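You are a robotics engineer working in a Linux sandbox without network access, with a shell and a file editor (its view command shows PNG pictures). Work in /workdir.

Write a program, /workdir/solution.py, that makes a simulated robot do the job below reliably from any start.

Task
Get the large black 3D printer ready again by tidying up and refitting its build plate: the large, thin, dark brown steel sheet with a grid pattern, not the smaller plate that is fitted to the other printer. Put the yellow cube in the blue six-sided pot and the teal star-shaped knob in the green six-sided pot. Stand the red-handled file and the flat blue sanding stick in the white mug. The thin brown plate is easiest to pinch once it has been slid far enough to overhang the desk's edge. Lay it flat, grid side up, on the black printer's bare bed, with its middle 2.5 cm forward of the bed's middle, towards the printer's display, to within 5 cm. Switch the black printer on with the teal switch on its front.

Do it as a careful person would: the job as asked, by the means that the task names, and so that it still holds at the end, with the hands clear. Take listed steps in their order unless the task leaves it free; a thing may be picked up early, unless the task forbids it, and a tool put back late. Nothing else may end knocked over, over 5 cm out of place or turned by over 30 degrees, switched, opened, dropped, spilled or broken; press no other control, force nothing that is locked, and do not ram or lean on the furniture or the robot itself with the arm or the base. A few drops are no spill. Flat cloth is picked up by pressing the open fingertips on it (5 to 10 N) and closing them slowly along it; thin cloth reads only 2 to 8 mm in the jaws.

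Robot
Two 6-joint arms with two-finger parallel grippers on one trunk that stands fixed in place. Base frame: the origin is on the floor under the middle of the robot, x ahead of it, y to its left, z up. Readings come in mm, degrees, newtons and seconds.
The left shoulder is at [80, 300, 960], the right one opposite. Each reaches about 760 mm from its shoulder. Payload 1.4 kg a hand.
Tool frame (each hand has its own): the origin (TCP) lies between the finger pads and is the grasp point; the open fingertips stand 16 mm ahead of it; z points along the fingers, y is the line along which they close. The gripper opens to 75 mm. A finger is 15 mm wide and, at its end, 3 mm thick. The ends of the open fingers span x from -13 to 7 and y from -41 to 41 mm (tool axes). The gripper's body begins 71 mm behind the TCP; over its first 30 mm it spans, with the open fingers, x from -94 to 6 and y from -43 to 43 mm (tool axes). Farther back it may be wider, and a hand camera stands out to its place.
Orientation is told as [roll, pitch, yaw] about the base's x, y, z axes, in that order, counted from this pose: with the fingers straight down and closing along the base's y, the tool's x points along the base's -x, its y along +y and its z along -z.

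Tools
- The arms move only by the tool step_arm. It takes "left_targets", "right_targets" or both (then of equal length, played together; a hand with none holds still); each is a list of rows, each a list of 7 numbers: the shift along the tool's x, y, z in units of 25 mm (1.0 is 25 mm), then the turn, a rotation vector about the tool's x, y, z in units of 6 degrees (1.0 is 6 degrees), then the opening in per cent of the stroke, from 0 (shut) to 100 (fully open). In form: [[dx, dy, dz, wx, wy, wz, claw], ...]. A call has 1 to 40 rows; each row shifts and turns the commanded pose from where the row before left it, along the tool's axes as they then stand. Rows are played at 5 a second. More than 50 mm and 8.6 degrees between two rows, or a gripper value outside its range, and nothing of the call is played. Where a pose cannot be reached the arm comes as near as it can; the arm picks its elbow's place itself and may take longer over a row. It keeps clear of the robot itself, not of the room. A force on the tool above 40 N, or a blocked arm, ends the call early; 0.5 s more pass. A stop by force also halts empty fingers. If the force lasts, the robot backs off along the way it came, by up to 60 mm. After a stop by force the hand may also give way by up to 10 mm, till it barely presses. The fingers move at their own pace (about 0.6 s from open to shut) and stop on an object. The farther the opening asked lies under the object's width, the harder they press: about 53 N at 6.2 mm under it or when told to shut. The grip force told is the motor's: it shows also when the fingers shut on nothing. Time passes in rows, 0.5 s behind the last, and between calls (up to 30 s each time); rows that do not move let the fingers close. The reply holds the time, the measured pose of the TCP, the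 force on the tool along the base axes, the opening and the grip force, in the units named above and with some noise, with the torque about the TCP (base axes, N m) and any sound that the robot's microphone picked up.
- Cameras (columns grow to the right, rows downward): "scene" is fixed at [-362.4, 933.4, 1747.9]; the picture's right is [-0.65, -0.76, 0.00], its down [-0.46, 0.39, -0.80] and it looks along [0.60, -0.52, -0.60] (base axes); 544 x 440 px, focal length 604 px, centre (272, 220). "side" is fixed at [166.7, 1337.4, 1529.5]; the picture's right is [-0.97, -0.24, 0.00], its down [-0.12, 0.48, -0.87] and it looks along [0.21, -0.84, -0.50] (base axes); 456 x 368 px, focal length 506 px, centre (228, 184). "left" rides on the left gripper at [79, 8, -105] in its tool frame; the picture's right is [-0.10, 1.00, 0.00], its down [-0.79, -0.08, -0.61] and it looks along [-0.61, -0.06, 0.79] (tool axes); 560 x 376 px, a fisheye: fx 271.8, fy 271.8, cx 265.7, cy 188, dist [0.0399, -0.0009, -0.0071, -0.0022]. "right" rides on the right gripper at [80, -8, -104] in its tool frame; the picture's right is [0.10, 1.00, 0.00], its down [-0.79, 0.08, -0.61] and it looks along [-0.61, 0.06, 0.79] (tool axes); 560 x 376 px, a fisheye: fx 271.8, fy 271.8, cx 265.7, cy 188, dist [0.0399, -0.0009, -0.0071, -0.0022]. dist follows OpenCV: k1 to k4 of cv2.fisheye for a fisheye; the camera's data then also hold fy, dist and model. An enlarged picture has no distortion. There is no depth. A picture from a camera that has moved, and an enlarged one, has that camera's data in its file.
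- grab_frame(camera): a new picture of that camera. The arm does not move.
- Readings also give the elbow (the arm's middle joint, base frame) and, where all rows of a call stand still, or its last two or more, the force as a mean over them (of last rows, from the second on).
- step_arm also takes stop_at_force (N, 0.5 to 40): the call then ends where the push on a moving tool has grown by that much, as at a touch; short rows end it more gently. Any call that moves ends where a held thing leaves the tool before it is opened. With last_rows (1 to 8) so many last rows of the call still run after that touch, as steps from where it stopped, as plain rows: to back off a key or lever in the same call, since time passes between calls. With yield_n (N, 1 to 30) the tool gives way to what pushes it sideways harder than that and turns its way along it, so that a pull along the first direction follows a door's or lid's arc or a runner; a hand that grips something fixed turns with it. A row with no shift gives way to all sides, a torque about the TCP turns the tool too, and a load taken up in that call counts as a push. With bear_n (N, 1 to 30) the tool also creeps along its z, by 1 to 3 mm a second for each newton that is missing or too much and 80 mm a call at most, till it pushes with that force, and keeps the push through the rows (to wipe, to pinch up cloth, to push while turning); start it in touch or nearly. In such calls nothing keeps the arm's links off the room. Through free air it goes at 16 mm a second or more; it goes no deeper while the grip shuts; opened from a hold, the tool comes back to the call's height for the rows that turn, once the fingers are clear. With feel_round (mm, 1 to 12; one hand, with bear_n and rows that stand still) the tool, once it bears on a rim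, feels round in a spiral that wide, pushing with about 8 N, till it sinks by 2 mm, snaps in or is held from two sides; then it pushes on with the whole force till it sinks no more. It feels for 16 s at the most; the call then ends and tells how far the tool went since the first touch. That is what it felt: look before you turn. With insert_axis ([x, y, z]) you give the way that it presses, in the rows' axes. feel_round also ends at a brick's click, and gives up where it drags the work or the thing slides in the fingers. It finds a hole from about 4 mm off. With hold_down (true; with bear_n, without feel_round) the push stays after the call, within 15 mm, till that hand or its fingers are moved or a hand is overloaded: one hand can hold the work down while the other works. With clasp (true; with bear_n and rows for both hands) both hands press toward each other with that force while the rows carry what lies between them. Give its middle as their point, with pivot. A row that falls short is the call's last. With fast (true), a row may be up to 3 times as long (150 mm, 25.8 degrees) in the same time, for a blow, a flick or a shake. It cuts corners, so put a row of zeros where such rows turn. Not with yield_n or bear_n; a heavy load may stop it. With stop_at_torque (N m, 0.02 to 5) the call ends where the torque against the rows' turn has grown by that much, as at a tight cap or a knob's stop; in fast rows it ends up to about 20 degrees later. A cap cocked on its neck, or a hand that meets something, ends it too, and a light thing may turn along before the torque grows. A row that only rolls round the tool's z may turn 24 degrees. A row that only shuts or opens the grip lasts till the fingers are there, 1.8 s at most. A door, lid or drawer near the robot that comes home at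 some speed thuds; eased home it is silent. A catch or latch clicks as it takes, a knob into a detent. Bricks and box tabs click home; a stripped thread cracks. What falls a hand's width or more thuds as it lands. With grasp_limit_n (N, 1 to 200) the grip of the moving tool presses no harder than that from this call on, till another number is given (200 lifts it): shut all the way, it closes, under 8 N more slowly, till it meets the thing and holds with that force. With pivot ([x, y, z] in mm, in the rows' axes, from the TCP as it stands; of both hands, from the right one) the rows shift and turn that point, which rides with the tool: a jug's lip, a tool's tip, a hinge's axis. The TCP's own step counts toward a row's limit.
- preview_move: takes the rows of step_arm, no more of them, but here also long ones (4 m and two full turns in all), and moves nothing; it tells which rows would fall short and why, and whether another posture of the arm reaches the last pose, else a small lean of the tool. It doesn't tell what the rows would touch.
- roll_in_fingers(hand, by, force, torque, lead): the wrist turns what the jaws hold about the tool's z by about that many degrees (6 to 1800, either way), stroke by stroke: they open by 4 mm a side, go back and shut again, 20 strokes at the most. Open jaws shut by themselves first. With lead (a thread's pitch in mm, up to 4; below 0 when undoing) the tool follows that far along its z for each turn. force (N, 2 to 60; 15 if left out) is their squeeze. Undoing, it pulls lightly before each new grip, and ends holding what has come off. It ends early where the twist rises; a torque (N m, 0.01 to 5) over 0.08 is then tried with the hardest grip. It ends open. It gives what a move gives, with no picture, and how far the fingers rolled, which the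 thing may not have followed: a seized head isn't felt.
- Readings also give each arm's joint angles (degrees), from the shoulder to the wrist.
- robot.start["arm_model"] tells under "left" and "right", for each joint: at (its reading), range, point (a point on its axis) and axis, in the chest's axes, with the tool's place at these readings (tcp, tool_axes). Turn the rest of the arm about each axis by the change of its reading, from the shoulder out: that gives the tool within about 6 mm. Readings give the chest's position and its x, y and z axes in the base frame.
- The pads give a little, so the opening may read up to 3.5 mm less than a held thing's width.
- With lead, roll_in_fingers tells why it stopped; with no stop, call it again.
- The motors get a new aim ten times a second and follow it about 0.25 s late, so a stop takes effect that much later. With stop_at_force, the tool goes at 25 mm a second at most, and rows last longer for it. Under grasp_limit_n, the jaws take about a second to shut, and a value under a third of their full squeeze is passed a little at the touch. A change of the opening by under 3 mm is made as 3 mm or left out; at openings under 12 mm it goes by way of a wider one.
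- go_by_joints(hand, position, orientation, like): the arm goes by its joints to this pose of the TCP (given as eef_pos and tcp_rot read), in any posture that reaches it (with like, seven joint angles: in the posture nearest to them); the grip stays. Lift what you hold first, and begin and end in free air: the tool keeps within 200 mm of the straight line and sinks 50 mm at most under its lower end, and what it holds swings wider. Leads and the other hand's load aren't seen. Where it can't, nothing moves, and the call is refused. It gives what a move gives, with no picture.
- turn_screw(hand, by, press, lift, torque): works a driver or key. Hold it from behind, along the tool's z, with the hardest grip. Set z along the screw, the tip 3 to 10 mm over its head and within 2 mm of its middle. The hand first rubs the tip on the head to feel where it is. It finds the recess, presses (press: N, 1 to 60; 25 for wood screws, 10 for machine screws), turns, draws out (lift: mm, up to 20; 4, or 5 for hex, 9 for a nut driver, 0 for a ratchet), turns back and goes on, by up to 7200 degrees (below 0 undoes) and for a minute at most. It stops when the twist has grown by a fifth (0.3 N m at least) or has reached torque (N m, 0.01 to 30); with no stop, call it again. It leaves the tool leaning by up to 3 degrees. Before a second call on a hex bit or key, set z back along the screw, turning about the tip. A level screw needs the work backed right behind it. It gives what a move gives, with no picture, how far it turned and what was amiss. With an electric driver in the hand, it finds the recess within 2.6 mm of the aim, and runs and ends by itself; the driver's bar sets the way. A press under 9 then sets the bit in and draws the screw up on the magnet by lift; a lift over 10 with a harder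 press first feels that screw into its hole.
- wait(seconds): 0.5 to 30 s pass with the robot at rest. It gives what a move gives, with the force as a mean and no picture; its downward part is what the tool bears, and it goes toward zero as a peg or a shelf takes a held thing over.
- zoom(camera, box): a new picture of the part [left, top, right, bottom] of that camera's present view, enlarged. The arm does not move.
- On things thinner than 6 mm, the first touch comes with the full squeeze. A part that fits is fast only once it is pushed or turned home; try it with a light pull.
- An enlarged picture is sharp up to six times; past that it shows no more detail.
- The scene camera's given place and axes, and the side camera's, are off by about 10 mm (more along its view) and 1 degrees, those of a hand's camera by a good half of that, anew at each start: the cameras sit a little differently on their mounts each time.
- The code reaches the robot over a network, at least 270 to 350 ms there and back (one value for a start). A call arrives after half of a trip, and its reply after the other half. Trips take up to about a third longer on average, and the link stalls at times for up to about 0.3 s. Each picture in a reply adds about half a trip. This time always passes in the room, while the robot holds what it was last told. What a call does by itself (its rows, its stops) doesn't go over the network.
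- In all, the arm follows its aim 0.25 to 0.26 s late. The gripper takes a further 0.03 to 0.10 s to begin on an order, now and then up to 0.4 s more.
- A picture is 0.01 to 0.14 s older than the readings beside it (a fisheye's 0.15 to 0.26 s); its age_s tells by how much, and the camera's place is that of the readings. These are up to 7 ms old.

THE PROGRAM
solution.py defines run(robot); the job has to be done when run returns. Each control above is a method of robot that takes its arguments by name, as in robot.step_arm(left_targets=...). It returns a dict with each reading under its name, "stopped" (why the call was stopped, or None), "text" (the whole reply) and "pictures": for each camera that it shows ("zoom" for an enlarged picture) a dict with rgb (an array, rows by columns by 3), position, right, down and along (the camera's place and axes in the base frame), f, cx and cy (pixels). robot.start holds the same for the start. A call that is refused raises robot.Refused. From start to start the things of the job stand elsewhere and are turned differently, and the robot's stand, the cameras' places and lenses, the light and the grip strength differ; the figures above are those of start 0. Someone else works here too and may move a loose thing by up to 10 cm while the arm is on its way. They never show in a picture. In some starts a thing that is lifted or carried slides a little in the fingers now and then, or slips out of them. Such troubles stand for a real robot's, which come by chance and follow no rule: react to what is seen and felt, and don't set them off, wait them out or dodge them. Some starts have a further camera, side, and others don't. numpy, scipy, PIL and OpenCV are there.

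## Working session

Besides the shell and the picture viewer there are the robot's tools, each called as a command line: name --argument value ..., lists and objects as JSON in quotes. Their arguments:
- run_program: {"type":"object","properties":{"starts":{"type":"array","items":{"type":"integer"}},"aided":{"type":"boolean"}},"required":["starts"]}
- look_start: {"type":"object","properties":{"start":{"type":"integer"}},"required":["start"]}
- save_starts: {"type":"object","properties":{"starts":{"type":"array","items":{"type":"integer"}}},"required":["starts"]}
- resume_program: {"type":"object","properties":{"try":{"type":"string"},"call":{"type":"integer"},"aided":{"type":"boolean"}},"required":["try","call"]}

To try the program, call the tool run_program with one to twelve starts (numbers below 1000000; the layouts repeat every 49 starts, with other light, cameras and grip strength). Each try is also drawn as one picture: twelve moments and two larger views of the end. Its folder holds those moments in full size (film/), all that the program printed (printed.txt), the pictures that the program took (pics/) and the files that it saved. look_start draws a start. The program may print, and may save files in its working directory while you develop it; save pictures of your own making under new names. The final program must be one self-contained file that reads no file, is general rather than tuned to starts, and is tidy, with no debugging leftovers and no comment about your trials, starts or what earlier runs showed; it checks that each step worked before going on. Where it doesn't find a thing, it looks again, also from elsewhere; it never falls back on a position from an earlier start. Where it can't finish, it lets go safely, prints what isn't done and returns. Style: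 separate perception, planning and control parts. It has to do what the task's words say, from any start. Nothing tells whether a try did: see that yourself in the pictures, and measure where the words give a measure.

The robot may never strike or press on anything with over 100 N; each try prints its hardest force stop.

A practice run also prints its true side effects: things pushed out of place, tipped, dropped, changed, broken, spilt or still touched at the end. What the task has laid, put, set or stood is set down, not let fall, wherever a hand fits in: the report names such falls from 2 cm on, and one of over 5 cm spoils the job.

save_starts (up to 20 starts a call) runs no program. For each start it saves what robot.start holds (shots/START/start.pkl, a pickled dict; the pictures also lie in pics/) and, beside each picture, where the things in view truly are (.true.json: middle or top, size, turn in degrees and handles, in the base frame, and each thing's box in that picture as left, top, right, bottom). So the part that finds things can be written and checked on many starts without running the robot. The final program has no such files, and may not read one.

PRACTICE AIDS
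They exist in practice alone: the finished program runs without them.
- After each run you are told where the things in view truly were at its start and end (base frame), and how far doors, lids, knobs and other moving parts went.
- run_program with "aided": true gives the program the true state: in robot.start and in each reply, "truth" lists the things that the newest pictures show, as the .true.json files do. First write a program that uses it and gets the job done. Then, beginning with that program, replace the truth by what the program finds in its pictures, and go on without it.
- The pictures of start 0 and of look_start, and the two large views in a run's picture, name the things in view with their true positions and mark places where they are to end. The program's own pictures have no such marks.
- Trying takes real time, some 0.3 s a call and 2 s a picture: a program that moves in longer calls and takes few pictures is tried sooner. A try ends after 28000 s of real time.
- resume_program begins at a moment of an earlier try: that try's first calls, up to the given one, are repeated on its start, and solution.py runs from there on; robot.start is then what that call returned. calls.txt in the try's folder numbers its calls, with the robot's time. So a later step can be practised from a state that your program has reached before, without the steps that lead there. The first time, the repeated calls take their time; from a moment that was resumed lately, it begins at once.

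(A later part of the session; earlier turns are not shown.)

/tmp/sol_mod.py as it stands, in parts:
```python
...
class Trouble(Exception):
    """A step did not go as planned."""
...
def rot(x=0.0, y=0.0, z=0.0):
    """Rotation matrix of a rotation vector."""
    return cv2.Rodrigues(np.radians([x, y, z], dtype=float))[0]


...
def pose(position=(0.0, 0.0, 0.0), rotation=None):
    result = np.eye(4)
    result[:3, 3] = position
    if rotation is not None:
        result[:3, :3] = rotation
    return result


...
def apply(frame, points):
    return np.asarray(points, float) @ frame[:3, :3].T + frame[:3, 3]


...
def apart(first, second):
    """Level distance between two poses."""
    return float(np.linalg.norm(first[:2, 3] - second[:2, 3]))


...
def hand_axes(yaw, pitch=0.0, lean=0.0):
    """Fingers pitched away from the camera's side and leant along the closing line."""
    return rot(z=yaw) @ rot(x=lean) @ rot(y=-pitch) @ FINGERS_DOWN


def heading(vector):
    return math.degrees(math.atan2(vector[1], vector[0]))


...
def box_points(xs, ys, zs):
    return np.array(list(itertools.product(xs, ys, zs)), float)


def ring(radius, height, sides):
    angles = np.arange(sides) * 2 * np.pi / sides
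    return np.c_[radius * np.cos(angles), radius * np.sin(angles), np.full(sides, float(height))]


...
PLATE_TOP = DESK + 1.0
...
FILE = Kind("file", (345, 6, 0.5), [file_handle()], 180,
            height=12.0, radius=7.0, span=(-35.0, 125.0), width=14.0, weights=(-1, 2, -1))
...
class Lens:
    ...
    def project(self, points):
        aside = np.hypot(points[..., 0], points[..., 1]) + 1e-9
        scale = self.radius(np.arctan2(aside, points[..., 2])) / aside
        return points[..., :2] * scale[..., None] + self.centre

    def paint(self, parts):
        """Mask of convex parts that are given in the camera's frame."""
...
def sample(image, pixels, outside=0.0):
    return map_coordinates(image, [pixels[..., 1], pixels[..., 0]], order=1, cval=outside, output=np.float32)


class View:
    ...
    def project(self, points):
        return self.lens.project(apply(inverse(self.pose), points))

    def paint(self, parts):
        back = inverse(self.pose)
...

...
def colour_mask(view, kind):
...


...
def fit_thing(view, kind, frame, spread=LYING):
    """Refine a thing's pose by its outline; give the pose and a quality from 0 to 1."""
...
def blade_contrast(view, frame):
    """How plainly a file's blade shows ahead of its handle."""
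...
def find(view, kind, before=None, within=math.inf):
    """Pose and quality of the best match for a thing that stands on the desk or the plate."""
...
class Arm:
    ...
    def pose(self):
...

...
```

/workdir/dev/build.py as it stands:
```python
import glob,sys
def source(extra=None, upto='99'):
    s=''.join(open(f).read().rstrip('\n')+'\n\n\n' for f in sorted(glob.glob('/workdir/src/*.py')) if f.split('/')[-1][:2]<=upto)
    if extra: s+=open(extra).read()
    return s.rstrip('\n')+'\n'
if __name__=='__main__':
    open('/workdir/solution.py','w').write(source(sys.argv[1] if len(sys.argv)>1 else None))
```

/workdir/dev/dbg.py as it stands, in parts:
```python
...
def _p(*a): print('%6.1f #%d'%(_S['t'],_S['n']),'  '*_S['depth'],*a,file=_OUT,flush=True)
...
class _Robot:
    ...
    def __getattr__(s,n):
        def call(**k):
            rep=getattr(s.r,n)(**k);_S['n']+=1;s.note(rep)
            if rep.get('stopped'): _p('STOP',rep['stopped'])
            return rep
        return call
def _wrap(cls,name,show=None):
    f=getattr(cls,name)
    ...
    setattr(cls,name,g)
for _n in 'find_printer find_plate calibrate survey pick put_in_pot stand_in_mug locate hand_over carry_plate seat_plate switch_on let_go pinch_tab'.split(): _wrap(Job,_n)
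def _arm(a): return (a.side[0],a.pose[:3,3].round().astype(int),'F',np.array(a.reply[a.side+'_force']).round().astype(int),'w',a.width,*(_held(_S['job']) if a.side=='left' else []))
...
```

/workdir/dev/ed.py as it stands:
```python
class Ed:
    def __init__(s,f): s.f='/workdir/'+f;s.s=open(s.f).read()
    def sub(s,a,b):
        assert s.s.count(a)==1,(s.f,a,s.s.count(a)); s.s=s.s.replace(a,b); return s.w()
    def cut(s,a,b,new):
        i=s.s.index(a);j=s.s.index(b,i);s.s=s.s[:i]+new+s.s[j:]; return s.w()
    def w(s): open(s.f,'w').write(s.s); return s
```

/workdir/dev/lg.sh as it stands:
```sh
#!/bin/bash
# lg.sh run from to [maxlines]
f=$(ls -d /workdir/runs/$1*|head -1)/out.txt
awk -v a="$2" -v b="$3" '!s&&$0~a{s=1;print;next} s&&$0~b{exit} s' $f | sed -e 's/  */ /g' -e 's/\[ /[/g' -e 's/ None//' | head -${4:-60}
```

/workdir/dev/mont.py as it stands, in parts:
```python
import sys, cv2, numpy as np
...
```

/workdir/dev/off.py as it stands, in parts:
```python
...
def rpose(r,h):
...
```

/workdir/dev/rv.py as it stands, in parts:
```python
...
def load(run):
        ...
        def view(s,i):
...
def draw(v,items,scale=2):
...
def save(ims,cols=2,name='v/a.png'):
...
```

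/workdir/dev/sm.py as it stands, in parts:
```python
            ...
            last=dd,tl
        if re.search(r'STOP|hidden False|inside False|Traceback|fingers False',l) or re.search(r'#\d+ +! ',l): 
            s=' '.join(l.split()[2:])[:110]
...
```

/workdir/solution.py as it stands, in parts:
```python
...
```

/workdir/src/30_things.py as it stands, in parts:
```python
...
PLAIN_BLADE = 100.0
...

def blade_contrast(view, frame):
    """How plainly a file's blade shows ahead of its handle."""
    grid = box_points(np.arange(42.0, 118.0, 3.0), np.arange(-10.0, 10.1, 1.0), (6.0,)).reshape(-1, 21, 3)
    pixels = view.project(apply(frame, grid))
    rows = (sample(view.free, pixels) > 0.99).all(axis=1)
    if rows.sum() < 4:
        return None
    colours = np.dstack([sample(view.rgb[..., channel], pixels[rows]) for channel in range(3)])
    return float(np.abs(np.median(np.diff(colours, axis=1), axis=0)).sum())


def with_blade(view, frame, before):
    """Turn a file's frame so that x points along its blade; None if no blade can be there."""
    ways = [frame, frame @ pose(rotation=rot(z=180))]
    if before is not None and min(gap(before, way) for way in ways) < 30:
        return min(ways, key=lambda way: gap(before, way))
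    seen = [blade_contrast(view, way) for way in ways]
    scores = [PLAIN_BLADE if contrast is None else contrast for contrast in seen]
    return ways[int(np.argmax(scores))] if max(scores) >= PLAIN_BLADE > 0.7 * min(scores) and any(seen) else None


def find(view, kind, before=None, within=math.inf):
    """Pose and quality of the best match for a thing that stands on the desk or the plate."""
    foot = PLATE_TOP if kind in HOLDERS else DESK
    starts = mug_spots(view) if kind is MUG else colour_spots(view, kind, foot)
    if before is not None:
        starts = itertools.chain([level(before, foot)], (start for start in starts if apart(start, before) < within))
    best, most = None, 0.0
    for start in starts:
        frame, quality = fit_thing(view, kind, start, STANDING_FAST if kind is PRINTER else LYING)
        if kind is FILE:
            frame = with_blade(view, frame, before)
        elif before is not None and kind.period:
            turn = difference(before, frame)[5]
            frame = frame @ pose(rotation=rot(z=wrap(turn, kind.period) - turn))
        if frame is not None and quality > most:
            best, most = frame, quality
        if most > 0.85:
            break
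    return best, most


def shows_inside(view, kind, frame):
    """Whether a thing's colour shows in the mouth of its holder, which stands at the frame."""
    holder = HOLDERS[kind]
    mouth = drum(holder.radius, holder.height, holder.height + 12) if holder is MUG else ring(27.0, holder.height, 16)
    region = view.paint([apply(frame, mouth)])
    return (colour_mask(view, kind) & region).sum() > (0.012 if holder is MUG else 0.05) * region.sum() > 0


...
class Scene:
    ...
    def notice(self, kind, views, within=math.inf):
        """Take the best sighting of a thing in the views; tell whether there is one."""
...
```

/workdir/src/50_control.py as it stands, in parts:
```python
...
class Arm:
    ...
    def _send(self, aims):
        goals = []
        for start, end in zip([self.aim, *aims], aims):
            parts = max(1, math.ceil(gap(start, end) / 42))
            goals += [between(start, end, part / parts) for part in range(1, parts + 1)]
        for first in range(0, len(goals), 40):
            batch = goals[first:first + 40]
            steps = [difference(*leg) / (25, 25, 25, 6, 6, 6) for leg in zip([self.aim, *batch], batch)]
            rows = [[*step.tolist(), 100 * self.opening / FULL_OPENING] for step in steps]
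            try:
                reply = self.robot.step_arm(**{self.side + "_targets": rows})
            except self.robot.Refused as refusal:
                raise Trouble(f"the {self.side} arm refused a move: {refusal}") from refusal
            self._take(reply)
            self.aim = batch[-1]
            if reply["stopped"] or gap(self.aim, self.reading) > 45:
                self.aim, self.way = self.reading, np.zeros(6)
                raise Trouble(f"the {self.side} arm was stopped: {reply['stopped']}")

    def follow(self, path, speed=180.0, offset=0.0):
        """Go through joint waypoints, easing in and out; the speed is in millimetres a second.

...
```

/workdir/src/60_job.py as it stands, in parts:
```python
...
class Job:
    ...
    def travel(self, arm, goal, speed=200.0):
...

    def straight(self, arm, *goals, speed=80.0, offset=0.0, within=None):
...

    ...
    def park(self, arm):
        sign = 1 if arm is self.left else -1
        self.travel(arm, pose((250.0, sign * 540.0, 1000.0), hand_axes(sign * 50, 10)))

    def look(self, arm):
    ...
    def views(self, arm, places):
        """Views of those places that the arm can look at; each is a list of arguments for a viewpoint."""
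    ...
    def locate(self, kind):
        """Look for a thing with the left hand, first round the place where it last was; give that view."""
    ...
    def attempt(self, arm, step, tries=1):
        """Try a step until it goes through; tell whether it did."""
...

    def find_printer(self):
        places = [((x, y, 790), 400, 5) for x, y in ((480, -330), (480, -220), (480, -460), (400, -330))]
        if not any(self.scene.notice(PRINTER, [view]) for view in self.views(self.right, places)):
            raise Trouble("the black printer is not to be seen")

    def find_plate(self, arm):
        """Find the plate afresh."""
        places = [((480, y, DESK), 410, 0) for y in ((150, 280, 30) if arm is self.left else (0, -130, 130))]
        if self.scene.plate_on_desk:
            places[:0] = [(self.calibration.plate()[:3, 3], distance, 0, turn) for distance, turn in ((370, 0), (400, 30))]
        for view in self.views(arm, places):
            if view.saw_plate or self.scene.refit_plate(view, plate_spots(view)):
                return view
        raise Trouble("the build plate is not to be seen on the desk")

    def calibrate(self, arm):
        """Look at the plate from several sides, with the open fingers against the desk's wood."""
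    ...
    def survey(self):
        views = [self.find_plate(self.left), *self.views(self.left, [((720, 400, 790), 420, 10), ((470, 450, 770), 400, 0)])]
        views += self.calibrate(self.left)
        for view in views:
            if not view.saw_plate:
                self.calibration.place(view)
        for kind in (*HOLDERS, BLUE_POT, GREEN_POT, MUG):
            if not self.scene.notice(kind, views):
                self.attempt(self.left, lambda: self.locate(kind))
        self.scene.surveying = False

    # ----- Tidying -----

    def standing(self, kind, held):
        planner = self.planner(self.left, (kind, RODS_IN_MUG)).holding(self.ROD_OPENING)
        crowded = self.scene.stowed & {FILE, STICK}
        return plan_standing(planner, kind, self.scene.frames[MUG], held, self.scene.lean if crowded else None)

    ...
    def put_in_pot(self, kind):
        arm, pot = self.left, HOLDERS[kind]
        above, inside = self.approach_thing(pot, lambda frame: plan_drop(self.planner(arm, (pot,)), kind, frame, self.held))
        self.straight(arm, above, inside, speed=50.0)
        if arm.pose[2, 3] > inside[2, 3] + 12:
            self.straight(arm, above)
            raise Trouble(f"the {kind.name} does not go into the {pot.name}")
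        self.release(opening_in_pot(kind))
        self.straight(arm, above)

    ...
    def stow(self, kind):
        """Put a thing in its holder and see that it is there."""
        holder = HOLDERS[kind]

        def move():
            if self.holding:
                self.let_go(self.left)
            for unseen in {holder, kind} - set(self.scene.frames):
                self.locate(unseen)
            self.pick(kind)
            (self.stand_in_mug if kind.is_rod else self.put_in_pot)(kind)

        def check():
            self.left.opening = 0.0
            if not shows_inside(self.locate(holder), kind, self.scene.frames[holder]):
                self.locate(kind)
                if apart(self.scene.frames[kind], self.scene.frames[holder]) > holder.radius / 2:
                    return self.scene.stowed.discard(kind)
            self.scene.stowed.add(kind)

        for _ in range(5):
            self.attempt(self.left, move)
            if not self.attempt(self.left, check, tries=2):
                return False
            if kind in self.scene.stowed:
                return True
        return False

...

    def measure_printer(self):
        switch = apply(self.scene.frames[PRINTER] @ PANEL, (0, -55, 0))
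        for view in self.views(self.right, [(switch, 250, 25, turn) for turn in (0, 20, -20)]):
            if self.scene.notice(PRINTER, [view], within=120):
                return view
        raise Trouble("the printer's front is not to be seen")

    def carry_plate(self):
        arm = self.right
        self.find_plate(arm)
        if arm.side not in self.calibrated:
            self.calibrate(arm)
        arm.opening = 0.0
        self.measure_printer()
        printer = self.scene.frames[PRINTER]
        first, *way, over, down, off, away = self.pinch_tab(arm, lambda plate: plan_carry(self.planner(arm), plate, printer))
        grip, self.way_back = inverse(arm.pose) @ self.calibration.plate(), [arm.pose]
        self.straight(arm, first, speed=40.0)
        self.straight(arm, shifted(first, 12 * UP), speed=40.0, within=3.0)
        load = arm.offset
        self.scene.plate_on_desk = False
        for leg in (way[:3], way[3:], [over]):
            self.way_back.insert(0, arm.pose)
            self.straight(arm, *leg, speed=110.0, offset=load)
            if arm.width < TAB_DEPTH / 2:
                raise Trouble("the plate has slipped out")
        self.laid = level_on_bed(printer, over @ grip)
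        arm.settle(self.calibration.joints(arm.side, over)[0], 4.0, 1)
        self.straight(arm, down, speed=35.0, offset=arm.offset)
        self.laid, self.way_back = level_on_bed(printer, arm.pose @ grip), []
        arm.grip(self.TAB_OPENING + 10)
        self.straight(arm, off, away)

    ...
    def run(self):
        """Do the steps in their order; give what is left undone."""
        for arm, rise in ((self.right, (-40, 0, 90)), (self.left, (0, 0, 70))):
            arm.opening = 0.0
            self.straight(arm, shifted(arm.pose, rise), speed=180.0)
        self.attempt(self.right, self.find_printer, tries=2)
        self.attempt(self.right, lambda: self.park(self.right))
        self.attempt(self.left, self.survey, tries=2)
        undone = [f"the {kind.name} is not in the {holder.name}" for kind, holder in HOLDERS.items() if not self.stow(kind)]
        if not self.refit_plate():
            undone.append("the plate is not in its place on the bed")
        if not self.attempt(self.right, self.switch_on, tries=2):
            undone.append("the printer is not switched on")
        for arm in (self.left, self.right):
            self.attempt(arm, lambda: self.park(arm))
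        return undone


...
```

```bash
cd /workdir && for r in 44 20 129; do dev/lg.sh 017_start$r "put_in_pot teal" "locate teal" 30 | tail -12; echo; done; dev/lg.sh 017_start113 "pick file" "locate file" 70
```

```text
 66.5 #38 tr l [696 454 851] F [-1 -1 2] w 13.9 | d [-1.1 -3.9 -0.9] foot 819.0 q [17 69 42 22 -21 14]
 66.5 #39 look 11 plate False [582.6 131.2 0.3]
 66.5 #39 find green pot 0.94 [711.2 446. 739.7] 5
 69.7 #40 st l [698 446 798] F [-8 -1 2] w 13.9 | d [-1. -2.1 -0. ] foot 766.0 err [-1.6 -0.9 -2.7] 0.2
 71.3 #41 TRUTH printed star knob [710.0, 441.0, 756.0] -82.0 0 [744.0, 768.0]
 71.3 #41 grip (20.0,) l [698 447 798] F [-1 0 2] w 20.1
 73.3 #42 st l [699 445 842] F [1 -1 -2] w 20.1 err [-0.4 -2.3 -5.2] 0.4
 73.3 #42 locate green pot
 75.9 #43 tr l [620 421 869] F [-6 0 -2] w 0.0 q [12 49 69 23 -1 -1]
 75.9 #44 look 12 plate True [582.5 131.2 0.3]
 75.9 #44 find green pot 0.91 [709.2 442.1 739.9] -0
 75.9 #44 inside False

 77.1 #40 tr l [632 526 852] F [-2 -1 2] w 14.3 | d [-5.4 -0.9 0.5] foot 817.0 q [19 56 56 26 15 -17]
 77.1 #41 look 12 plate False [550.8 225.6 -0.6]
 77.1 #41 find green pot 0.54 [641.3 532.1 739.9] 0
 80.8 #42 st l [631 525 796] F [1 0 2] w 14.3 | d [-4.8 -0.9 0.4] foot 762.0 err [-0.6 0.4 -1.6] 0.2
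 82.1 #43 TRUTH printed star knob [638.0, 532.0, 756.0] -43.0 0 [744.0, 768.0]
 82.1 #43 grip (20.0,) l [630 525 793] F [-8 -3 2] w 20.4
 84.3 #44 st l [631 523 845] F [-1 -1 -3] w 20.4 err [-0.3 -1.7 -3.5] 0.4
 84.3 #44 locate green pot
 86.2 #45 tr l [579 499 881] F [8 2 0] w 0.0 q [21 42 73 27 1 1]
 86.2 #46 look 13 plate True [550.7 225.7 -0.6]
 86.2 #46 find green pot 0.65 [641.2 530. 739.9] 5
 86.2 #46 inside False

 74.4 #41 tr l [601 467 842] F [-2 -1 -2] w 14.0 | d [-0.7 0.1 -0.9] foot 807.0 q [17 54 60 35 0 2]
 74.4 #42 look 14 plate True [549.6 162.9 -0.1]
 74.4 #42 find green pot 0.93 [612.6 470.8 739.9] 61
 77.8 #43 st l [604 469 791] F [0 -1 2] w 14.0 | d [0.1 -0.2 0.6] foot 757.0 err [-1.1 0.7 -0.4] 0.4
 79.0 #44 TRUTH printed star knob [612.0, 471.0, 756.0] -58.0 0 [744.0, 768.0]
 79.0 #44 grip (20.0,) l [604 469 789] F [0 0 1] w 20.0
 81.3 #45 st l [605 468 849] F [0 -1 -3] w 20.0 err [0.1 -0.5 -2. ] 0.3
 81.3 #45 locate green pot
 82.9 #46 tr l [567 446 881] F [-2 0 0] w 0.0 q [16 48 60 47 1 0]
 82.9 #47 look 15 plate True [549.5 162.9 -0.1]
 82.9 #47 find green pot 0.77 [612.8 470.2 739.9] 60
 82.9 #47 inside False

 80.4 #44 pick file
 84.2 #45 TRUTH hand file [379.0, 240.0, 747.0] -90.0 0 [741.0, 753.0]
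 84.2 #45 tr l [387 313 818] F [5 3 -2] w 36.0 q [15 25 116 40 -9 -77]
 84.2 #46 TRUTH hand file [367.0, 196.0, 747.0] -89.0 0 [741.0, 753.0]
 84.2 #46 look 13 plate True [451.4 236.5 0.1]
 84.2 #46 find file 1.00 [371.2 250. 741. ] 90
 90.9 #47 tr l [370 230 815] F [-5 4 1] w 36.0 q [-28 31 111 45 15 58]
 90.9 #48 look 14 plate True [450.8 236.4 0. ]
 90.9 #48 find file 1.00 [367.5 237.8 741. ] 91
 92.8 #49 tr l [366 218 814] F [-3 5 -1] w 36.0 q [-30 31 110 46 15 56]
 92.8 #50 look 15 plate True [450.5 236.4 -0. ]
 92.8 #50 find file 0.99 [367.2 237.9 741. ] 91
 95.8 #51 settle 0 [-1.3 -0.1 1.1] [-1.3 -0.1 1.1]
 95.8 #51 st l [366 237 760] F [-2 0 3] w 36.0 err [-1.5 0. 1.1] 0.4
 97.0 #52 grip (0,) l [368 237 760] F [1 -2 3] w 13.2
 99.3 #53 st l [367 219 815] F [0 0 -3] w 13.2 | d [0.5 -86.5 -0.6] foot 796.0 el 0/0 tilt 0/0 err [-0.5 0.6 -0.7] 0.2
 99.3 #53 stand_in_mug file
 99.3 #53 locate white mug
 104.2 #54 tr l [538 459 929] F [-11 -4 -4] w 12.9 | d [52.3 47.3 51.5] foot 891.0 el 36/36 tilt 36/36 q [19 48 47 66 8 -26]
 104.2 #55 look 16 plate False [450.5 236.4 -0. ]
 104.2 #55 find white mug 0.92 [665.5 403.7 740.1] 1
 108.9 #56 tr l [594 348 977] F [-1 1 3] w 12.9 | d [3.7 -18.4 86.6] foot 940.0 el 77/78 tilt 89/90 q [1 17 115 -26 12 7]
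 114.5 #60 settle 3 [-1.7 -0.6 -4.5] [0.7 -0.2 -0.4]
 114.5 #60 st l [661 359 975] F [-5 -2 0] w 12.9 | d [3.4 -21.4 86.6] foot 938.0 el 77/78 tilt 90/90 err [0.6 -0.2 -0.6] 0.1
 116.4 #61 st l [658 365 944] F [-1 -2 4] w 12.9 | d [3.9 -21.5 86.9] foot 907.0 el 77/78 tilt 89/89 err [-1.6 0. -4.6] 0.8
 118.0 #62 st l [656 372 917] F [-1 -1 2] w 12.9 | d [5.2 -21. 86.9] foot 879.0 el 77/81 tilt 89/89 err [-2.5 0.4 -5.2] 1.3
 119.7 #63 st l [655 377 890] F [0 -1 4] w 12.9 | d [4.5 -21.6 86.7] foot 853.0 el 77/78 tilt 89/89 err [-2.6 -0.3 -5.5] 1.2
 121.4 #64 st l [653 383 863] F [0 1 2] w 12.9 | d [4.8 -20.3 86.7] foot 826.0 el 77/78 tilt 89/89 err [-2.9 -0.3 -6. ] 1.1
 121.4 #65 look 17 plate False [450.5 236.4 -0. ]
 121.4 #65 hidden True
 123.2 #66 TRUTH hand file [657.0, 417.0, 827.0] 86.0 88 [747.0, 908.0]
 123.2 #66 grip (44.0,) l [654 384 864] F [0 0 1] w 44.1
 125.9 #67 TRUTH hand file [656.0, 410.0, 827.0] 27.0 90 [747.0, 907.0]
 125.9 #67 st l [599 370 916] F [3 1 2] w 44.1 err [-1.7 0.3 -1.8] 0.5
 125.9 #67 locate white mug
 129.0 #68 tr l [574 378 948] F [-4 -2 0] w 0.0 q [9 41 58 52 0 -3]
 129.0 #69 look 18 plate False [450.5 236.4 -0. ]
 129.0 #69 find white mug 0.89 [664.4 402.1 740. ] 3
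 129.0 #69 inside False
```

```bash
cd /workdir/dev && grep -n "find file\|hand file" ../runs/017_start113/out.txt | head -12; python3 - <<'E'
from rv import *
L=load('017_start113')
ims=[]
for i in (12,13,14,15):
    v=L.view(i);f,q=find(v,FILE,v.frames['file'],160)
    print(i,v.frames['file'][:3,3],heading(v.frames['file'][:2,0]),q,None if f is None else (f[:3,3],heading(f[:2,0]),[blade_contrast(v,w) for w in (f,f@pose(rotation=rot(z=180)))]))
    ims.append(draw(v,[] if f is None else [(FILE,f,(0,255,0))],1.3))
save(ims)
E
```

```text
33:  31.6 #17      find file 0.91 [386.1 301.3 741. ] -88
34:  31.6 #17      find file 1.00 [387.9 305.  741. ] -90
35:  31.6 #17      find file 1.00 [387.8 304.5 741. ] -90
36:  31.6 #17      find file 0.98 [386.2 304.7 741. ] -90
37:  31.6 #17      find file 1.00 [384.9 306.  741. ] -90
97:  84.2 #45       TRUTH hand file [379.0, 240.0, 747.0] -90.0 0 [741.0, 753.0] None
99:  84.2 #46       TRUTH hand file [367.0, 196.0, 747.0] -89.0 0 [741.0, 753.0] None
101:  84.2 #46      find file 1.00 [371.2 250.  741. ] 90
104:  90.9 #48      find file 1.00 [367.5 237.8 741. ] 91
107:  92.8 #50      find file 0.99 [367.2 237.9 741. ] 91
126: 123.2 #66       TRUTH hand file [657.0, 417.0, 827.0] 86.0 88 [747.0, 908.0] None
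128: 125.9 #67       TRUTH hand file [656.0, 410.0, 827.0] 27.0 90 [747.0, 907.0] None
12 [387.88 305.   741.  ] -90.10310308268411 0.0 None
13 [387.88 305.   741.  ] -90.10310308268411 1.0 (array([371.15, 250.03, 740.99]), 90.49008171718505, [149.1068572998047, None])
14 [371.15 250.03 740.99] 90.49008171718505 1.0 (array([367.47, 237.83, 741.  ]), 90.61534522651081, [63.06035614013672, 225.18751525878906])
15 [367.47 237.83 741.  ] 90.61534522651081 0.9863013698630136 (array([367.17, 237.85, 740.99]), 90.57722725612318, [58.36684036254883, 232.42172241210938])
```

View /workdir/v/a.png

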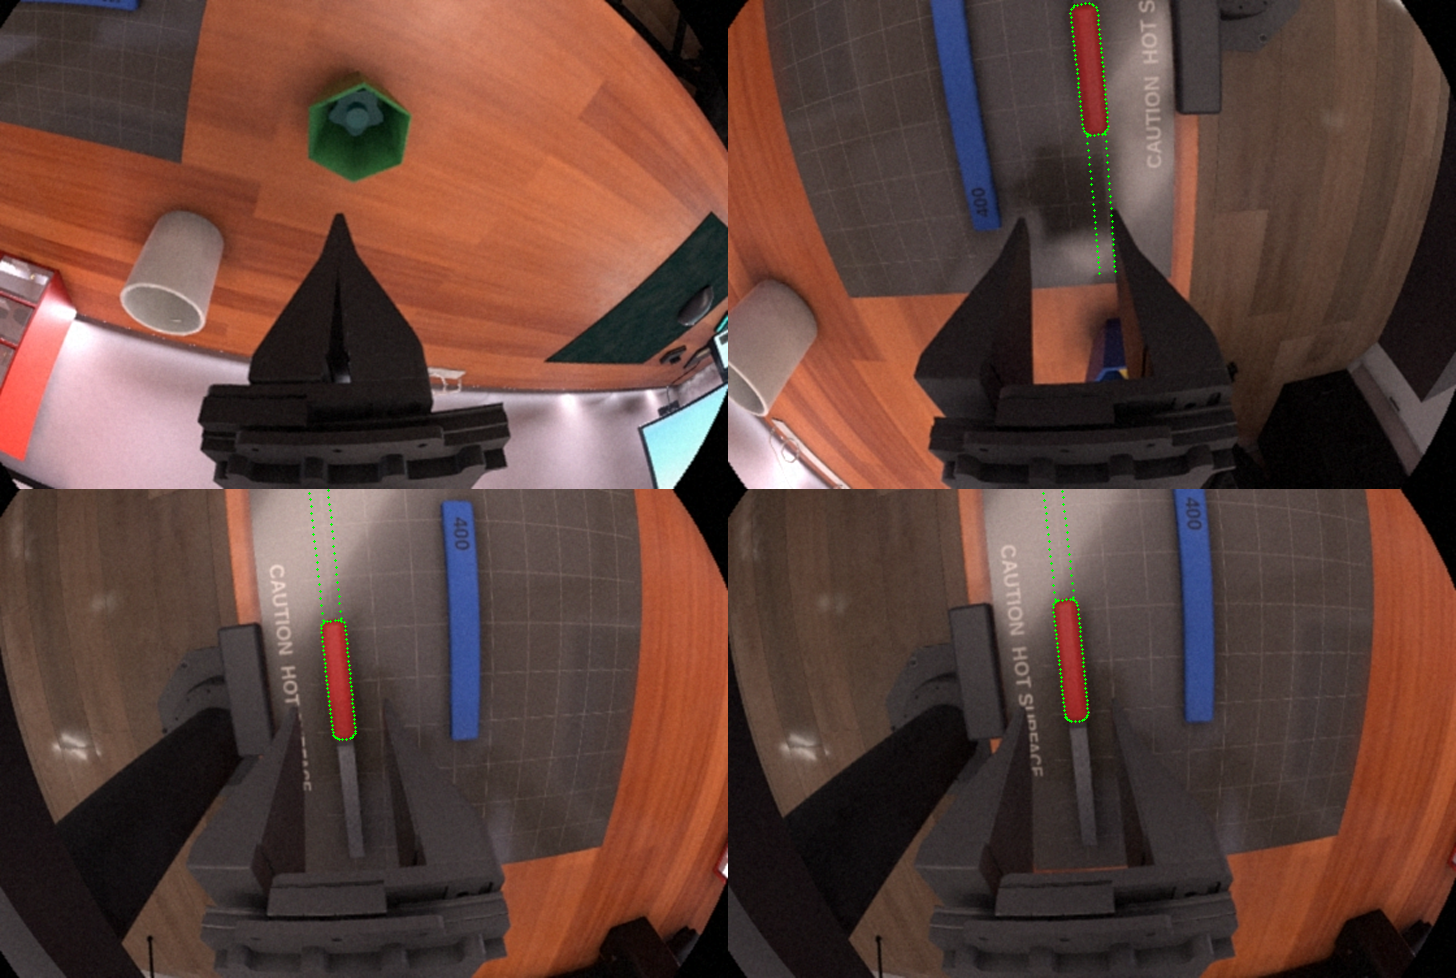

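```bash
cd /workdir/dev && cat off.py | head -30; cat > t8.py <<'E'
from rv import *
import glob
def parts(view, frame):
    grid = box_points(np.arange(42.0, 118.0, 3.0), np.arange(-10.0, 10.1, 1.0), (6.0,)).reshape(-1, 21, 3)
    pixels = view.project(apply(frame, grid))
    rows = (sample(view.free, pixels) > 0.99).all(axis=1)
    if rows.sum() < 4: return None
    colours = np.dstack([sample(view.rgb[..., channel], pixels[rows]) for channel in range(3)])
    st=np.median(np.diff(colours, axis=1), axis=0)
    return np.abs(st).sum(), np.abs(st).sum()-np.abs(st.sum(axis=0)).sum(), rows.sum(), colours.mean(), np.linalg.norm(view.pose[:3,3]-frame[:3,3])
A=[];B=[]
for d in sorted(glob.glob('/workdir/runs/01[1-47]*')):
    try: L=load(d.split('/')[-1])
    except Exception as e: continue
    for i in range(len(L)):
        t=L[i][8].get('hand file')
        if L[i][0]!='left' or not t or t['foot_top_z'][1]>756 or L[i][9]=='file': continue
        v=L.view(i)
        fr=pose((*t['centre'][:2],PLATE_TOP),rot(z=t['yaw']))@pose((-45,0,0))
        f,q=fit_thing(v,FILE,fr)
        if q<0.5: continue
        a,b=parts(v,f),parts(v,f@pose(rotation=rot(z=180)))
        if a: A.append((*a,d[-12:],i))
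        if b: B.append((*b,d[-12:],i))
for n,X in (('blade',A),('none',B)):
    x=np.array([r[:5] for r in X]);print(n,len(x))
    for k,name in ((0,'tv'),(1,'tv-net')): print(name,np.percentile(x[:,k],(0,1,5,25,50,75,95,99,100)).round(), (np.percentile(x[:,k]/x[:,3],(0,1,5,25,50,75,95,99,100))*100).round())
print(sorted(A,key=lambda r:r[1])[:6]);print(sorted(B,key=lambda r:-r[1])[:6])
E
python3 t8.py
```

```text
import sys,pickle,types; sys.path.insert(0,'/workdir/dev')
from build import source
open('/tmp/sol_mod.py','w').write(source()); sys.path.insert(0,'/tmp')
from sol_mod import *
from mont import mont
np.set_printoptions(precision=2,suppress=True,linewidth=200)
def rpose(r,h):
    a=r[h+'_tcp_rot']; return pose(r[h+'_eef_pos'],rot(z=a[2])@rot(y=a[1])@rot(x=a[0])@FINGERS_DOWN)
def cpose(p):
    U,_,V=np.linalg.svd(np.array([p['right'],p['down'],p['along']]).T); return pose(p['position'],U@V)
def setup(st):
    kin={h:Kinematics((60,y,960)) for h,y in (('left',300),('right',-300))}
    mounts={h:inverse(rpose(st,h))@cpose(st['pictures'][h]) for h in kin}
    lens={h:Lens(st['pictures'][h]) for h in kin}
    return kin,Calibration(kin,mounts),lens
blade 201
tv [205. 225. 247. 276. 304. 335. 380. 409. 422.] [289. 315. 383. 425. 465. 532. 670. 693. 703.]
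tv-net [165. 179. 211. 248. 278. 317. 360. 382. 405.] [233. 244. 316. 386. 428. 496. 650. 681. 700.]
none 194
tv [  8.  11.  14.  20.  24.  29.  49.  64. 149.] [ 10.  12.  15.  25.  34.  41.  66. 113. 258.]
tv-net [-0.  1.  3.  9. 13. 18. 34. 41. 48.] [-0.  1.  4. 11. 18. 26. 47. 57. 73.]
[(np.float32(205.4712), np.float32(165.43996), np.int64(26), np.float32(71.08326), np.float64(297.27536741654296), '/014_start19', 6), (np.float32(207.12216), np.float32(167.46881), np.int64(26), np.float32(70.953064), np.float64(298.22985919563854), '/013_start19', 6), (np.float32(246.39815), np.float32(179.4637), np.int64(14), np.float32(68.33641), np.float64(525.9885022773872), '/014_start34', 3), (np.float32(250.73856), np.float32(194.56445), np.int64(4), np.float32(79.69835), np.float64(308.7329246911462), 's/013_start7', 5), (np.float32(225.20131), np.float32(201.88515), np.int64(26), np.float32(53.069416), np.float64(206.59344539293372), '017_start113', 14), (np.float32(303.396), np.float32(203.17859), np.int64(26), np.float32(71.753975), np.float64(259.34636582023126), 's/014_start6', 9)]
[(np.float32(57.200737), np.float32(47.992813), np.int64(7), np.float32(65.666306), np.float64(301.73166783370755), '/013_start12', 14), (np.float32(44.88869), np.float32(41.404343), np.int64(16), np.float32(71.755974), np.float64(178.8100651770599), 's/012_start4', 50), (np.float32(45.08696), np.float32(40.92684), np.int64(17), np.float32(76.52218), np.float64(177.71122475588865), 's/012_start4', 24), (np.float32(46.28284), np.float32(40.92375), np.int64(16), np.float32(78.42639), np.float64(179.08562708564182), 's/012_start4', 30), (np.float32(45.287224), np.float32(40.820164), np.int64(16), np.float32(80.18553), np.float64(179.5098527183475), 's/012_start4', 46), (np.float32(44.19827), np.float32(40.777275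), np.int64(13), np.float32(71.20664), np.float64(179.75764203497116), 's/012_start4', 38)]
```

```bash
cd /workdir/dev && python3 - <<'E'
from rv import *
ims=[]
for run,i,k in (('017_start44',12,KNOB),('017_start20',13,KNOB),('017_start129',15,KNOB),('017_start113',18,FILE)):
    v=load(run).view(i);h=HOLDERS[k];f,q=find(v,h,v.frames[h.name],100)
    c=v.project(apply(f,(0,0,40))).astype(int)
    x0,y0=max(0,c[0]-70),max(0,c[1]-70)
    im=v.raw[y0:y0+140,x0:x0+140].copy();m=colour_mask(v,k)[y0:y0+140,x0:x0+140]
    ims.append(cv2.resize(im,None,fx=2.5,fy=2.5));im[m]=255,0,255;ims.append(cv2.resize(im,None,fx=2.5,fy=2.5))
    cam=v.pose[:3,3]-f[:3,3];print(run,cam,math.degrees(math.atan2(np.hypot(*cam[:2]),cam[2])))
    p=v.project(apply(f,(0,0,28))).astype(int);print(v.hue[p[1]-2:p[1]+3,p[0]],v.saturation[p[1]-2:p[1]+3,p[0]],v.value[p[1]-2:p[1]+3,p[0]])
save(ims,4)
E
```

```text
017_start44 [-218.87  -46.08  140.83] 57.80385647138745
[85.02 84.51 84.96 86.17 86.59] [0.57 0.57 0.56 0.57 0.58] [39.31 39.64 40.65 40.97 40.41]
017_start20 [-184.09  -71.93  180.46] 47.601778706066035
[83.51 83.85 84.04 88.69 96.88] [0.6  0.57 0.55 0.57 0.55] [41.99 43.67 43.11 43.54 49.47]
017_start129 [-164.14  -49.39  210.6 ] 39.14226772965356
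[172.62 176.09 177.62 178.79 179.88] [0.52 0.56 0.58 0.59 0.57] [60.92 58.66 58.49 58.06 58.47]
017_start113 [-214.65  -34.6   267.36] 39.118901991482694
[10.38 11.53 11.92 11.4  12.71] [0.24 0.25 0.25 0.24 0.24] [149.44 147.53 146.78 146.32 145.74]
```

View /workdir/v/a.png

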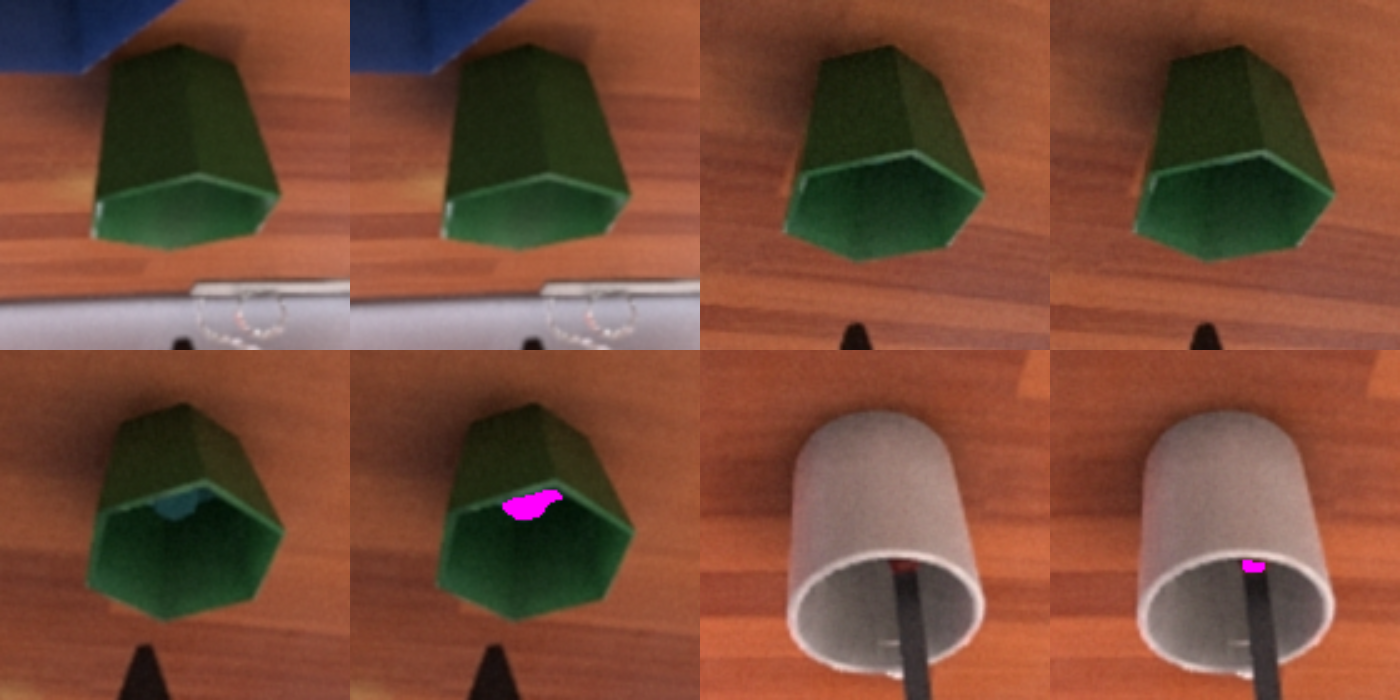

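```bash
cd /workdir/dev && python3 - <<'E'
from ed import Ed
t=Ed('src/30_things.py')
t.cut('def blade_contrast','def find(','''def blade_contrast(view, frame):
    """How plainly a file's blade shows as a stripe ahead of its handle; just plainly enough if that is out of view."""
    grid = box_points(np.arange(42.0, 118.0, 3.0), np.arange(-10.0, 10.1, 1.0), (6.0,)).reshape(-1, 21, 3)
    pixels = view.project(apply(frame, grid))
    rows = (sample(view.free, pixels) > 0.99).all(axis=1)
    if rows.sum() < 4:
        return PLAIN_BLADE
    colours = np.dstack([sample(view.rgb[..., channel], pixels[rows]) for channel in range(3)])
    steps = np.median(np.diff(colours, axis=1), axis=0)
    return float(np.abs(steps).sum() - np.abs(steps.sum(axis=0)).sum())


def with_blade(view, frame, before):
    """Turn a file's frame so that x points along its blade; None if no blade can be there."""
    ways = [frame, frame @ pose(rotation=rot(z=180))]
    contrasts = [blade_contrast(view, way) for way in ways]
    low, high = sorted(contrasts)
    if before is not None and not low < PLAIN_BLADE <= high:
        way = min(ways, key=lambda way: gap(before, way))
        if gap(before, way) < (30 if high < PLAIN_BLADE else 160):
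            return way
    return ways[contrasts.index(high)] if high >= max(PLAIN_BLADE, 1.5 * low) else None


''')
t.sub('''(0.012 if holder is MUG else 0.05) * region.sum() > 0
''','''(0.012 if holder is MUG else 0.025) * region.sum() > 0


def hides_contents(view, holder, frame):
    """Whether a pot is seen from so low that its wall covers what lies in it."""
    eye = view.pose[:3, 3] - frame[:3, 3]
    return holder is not MUG and math.hypot(*eye[:2]) > 0.6 * eye[2]
''')
c=Ed('src/50_control.py')
c.sub('''            self.aim = batch[-1]
            if reply["stopped"] or gap(self.aim, self.reading) > 45:
                self.aim, self.way = self.reading, np.zeros(6)
                raise Trouble(f"the {self.side} arm was stopped: {reply['stopped']}")
''','''            self.aim = batch[-1]
            stop = reply["stopped"] or gap(self.aim, self.reading) > 45 and "it fell short"
            if stop or "out of reach" in reply["text"]:    # The robot now counts from where the arm is.
                self.aim, self.way = self.reading, np.zeros(6)
            if stop:
                raise Trouble(f"the {self.side} arm did not get there: {stop}")
''')
j=Ed('src/60_job.py')
j.sub('''        self.travel(arm, pose((250.0, sign * 540.0, 1000.0), hand_axes(sign * 50, 10)))
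''','''        rest = pose((250.0, sign * 540.0, 1000.0), hand_axes(sign * 50, 10))
        if gap(arm.pose, rest) > 50:
            self.travel(arm, rest)
''')
j.sub('''    def find_printer(self):
        places = [((x, y, 790), 400, 5) for x, y in ((480, -330), (480, -220), (480, -460), (400, -330))]
        if not any(self.scene.notice(PRINTER, [view]) for view in self.views(self.right, places)):
            raise Trouble("the black printer is not to be seen")
''','''    def find_printer(self):
        places = [((x, y, 790), 400, 5) for x, y in ((480, -330), (480, -220), (480, -460), (400, -330))]
        if not any(self.scene.notice(PRINTER, [view]) for view in self.views(self.right, places)):
            raise Trouble("the black printer is not to be seen")

    def measure_printer(self):
        """Look at the printer's front from close by; give that view."""
        if PRINTER not in self.scene.frames:
            self.find_printer()
        self.right.opening = 0.0
        switch = apply(self.scene.frames[PRINTER] @ PANEL, (0, -55, 0))
        for view in self.views(self.right, [(switch, 250, 25, turn) for turn in (0, 20, -20)]):
            if self.scene.notice(PRINTER, [view], within=150):
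                return view
        raise Trouble("the printer's front is not to be seen")
''')
j.cut('''    def measure_printer(self):
        switch =''','    def carry_plate','')
j.sub('''        self.scene.surveying = False
''','''        self.scene.surveying = False

    def survey_printer(self):
        """Tie the right arm's view to the left's by the plate, and measure the printer with it."""
        self.park(self.left)
        self.attempt(self.right, lambda: self.find_plate(self.right))
        self.measure_printer()
''')
j.sub('''            self.left.opening = 0.0
            if not shows_inside(self.locate(holder), kind, self.scene.frames[holder]):
                self.locate(kind)
                if apart(self.scene.frames[kind], self.scene.frames[holder]) > holder.radius / 2:
                    return self.scene.stowed.discard(kind)
            self.scene.stowed.add(kind)
''','''            self.left.opening = 0.0
            view = self.locate(holder)
            if not shows_inside(view, kind, frames[holder]):
                let_in = kind in self.scene.stowed and apart(frames[kind], frames[holder]) < holder.radius / 2
                if not self.scene.notice(kind, [view]) and not (let_in and hides_contents(view, holder, frames[holder])):
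                    self.locate(kind)
                if apart(frames[kind], frames[holder]) > holder.radius / 2:
                    return self.scene.stowed.discard(kind)
            self.scene.stowed.add(kind)
''')
j.sub('''        holder = HOLDERS[kind]

        def move():''','''        holder, frames = HOLDERS[kind], self.scene.frames

        def move():''')
j.sub("for unseen in {holder, kind} - set(self.scene.frames):","for unseen in {holder, kind} - set(frames):")
j.sub('''        arm = self.right
        self.find_plate(arm)
        if arm.side not in self.calibrated:
            self.calibrate(arm)
        arm.opening = 0.0
''','''        arm = self.right
        self.park(self.left)
        self.find_plate(arm)
        if arm.side not in self.calibrated:
            self.calibrate(arm)
''')
j.sub('''        self.straight(arm, above)
        self.park(arm)
''','''        self.straight(arm, above)
''')
j.sub('''        self.attempt(self.left, self.survey, tries=2)
''','''        self.attempt(self.left, self.survey, tries=2)
        self.attempt(self.right, self.survey_printer, tries=2)
        self.attempt(self.right, lambda: self.park(self.right))
''')
d=Ed('dev/dbg.py')
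d.sub("""            if rep.get('stopped'): _p('STOP',rep['stopped'])
""","""            if rep.get('stopped'): _p('STOP',rep['stopped'])
            for l in rep['text'].splitlines():
                if n=='step_arm' and not l.startswith(('time','left_','right_','chest')) and 'joints allow' not in l and l!=rep.get('stopped'): _p('TEXT',l[:200])
""")
d.sub("'find_printer find_plate","'find_printer survey_printer find_plate")
Ed('dev/sm.py').sub("STOP|hidden","STOP|TEXT|hidden")
E
cat > t9.py <<'E'
from rv import *
import glob
R={}
for d in sorted(glob.glob('/workdir/runs/01[1-47]*')):
    try: L=load(d.split('/')[-1])
    except Exception as e: continue
    for i in range(len(L)):
        if L[i][0]!='left' or L[i][9]: continue
        v=None
        for k,tn in ((CUBE,'test cube'),(KNOB,'printed star knob')):
            h=HOLDERS[k];f=L[i][11].get(h.name);t=L[i][8].get(tn)
            if f is None or t is None or np.linalg.norm(L[i][4][:3,3]-f[:3,3])>400: continue
            v=v or L.view(i)
            f,q=find(v,h,f,30)
            if q<0.5: continue
            reg=v.paint([apply(f,ring(27.0,h.height,16))]);s=(colour_mask(v,k)&reg).sum()/max(1,reg.sum())
            e=v.pose[:3,3]-f[:3,3]
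            R.setdefault((k.name,np.hypot(*(f[:2,3]-t['centre'][:2]))<25),[]).append((round(np.hypot(*e[:2])/e[2],2),round(s,3)))
for k,x in R.items():
    print(k,len(x))
    if k[1]: print(' steep:',sorted(s for a,s in x if a<0.6)[:8],' oblique:',sorted((a,s) for a,s in x if a>=0.6 and s<0.06)[:10])
    else: print(sorted(s for a,s in x)[-8:])
E
python3 t9.py | sed 's/np.float64//g'
```

```text
('yellow cube', np.False_) 12
[(0.0), (0.0), (0.0), (0.0), (0.0), (0.0), (0.0), (0.0)]
('teal knob', np.False_) 67
[(0.0), (0.0), (0.0), (0.0), (0.0), (0.0), (0.0), (0.072)]
('yellow cube', np.True_) 102
 steep: [(0.0), (0.0), (0.0), (0.0), (0.0), (0.0), (0.0), (0.0)]  oblique: [((0.61), (0.0)), ((0.64), (0.0)), ((0.71), (0.048)), ((0.96), (0.0)), ((0.96), (0.0)), ((1.05), (0.0)), ((1.08), (0.02)), ((1.31), (0.0))]
('teal knob', np.True_) 78
 steep: [(0.0), (0.0), (0.0), (0.0), (0.086), (0.137), (0.159), (0.16)]  oblique: [((0.69), (0.0)), ((0.79), (0.049)), ((0.8), (0.056)), ((0.81), (0.043)), ((0.84), (0.032)), ((0.85), (0.055)), ((0.86), (0.025)), ((0.87), (0.041)), ((0.87), (0.041)), ((0.87), (0.043))]
```

```bash
cd /workdir/dev && sed -i 's/^            R.setdefault/            if k is KNOB and s>0.02 and np.hypot(*(f[:2,3]-t["centre"][:2]))>=25: print(d,i,s,f[:3,3],t["centre"]);save([draw(v,[(h,f,(0,255,0))])],1)\n&/' t9.py && python3 t9.py | head -1; cd .. && python3 dev/build.py dev/dbg.py && python3 -c "import solution"; rm -f out.txt
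```

```text
/workdir/runs/014_start20 19 0.07249802994483845 [607.28 517.75 739.97] [632.0, 529.0, 756.0]
```

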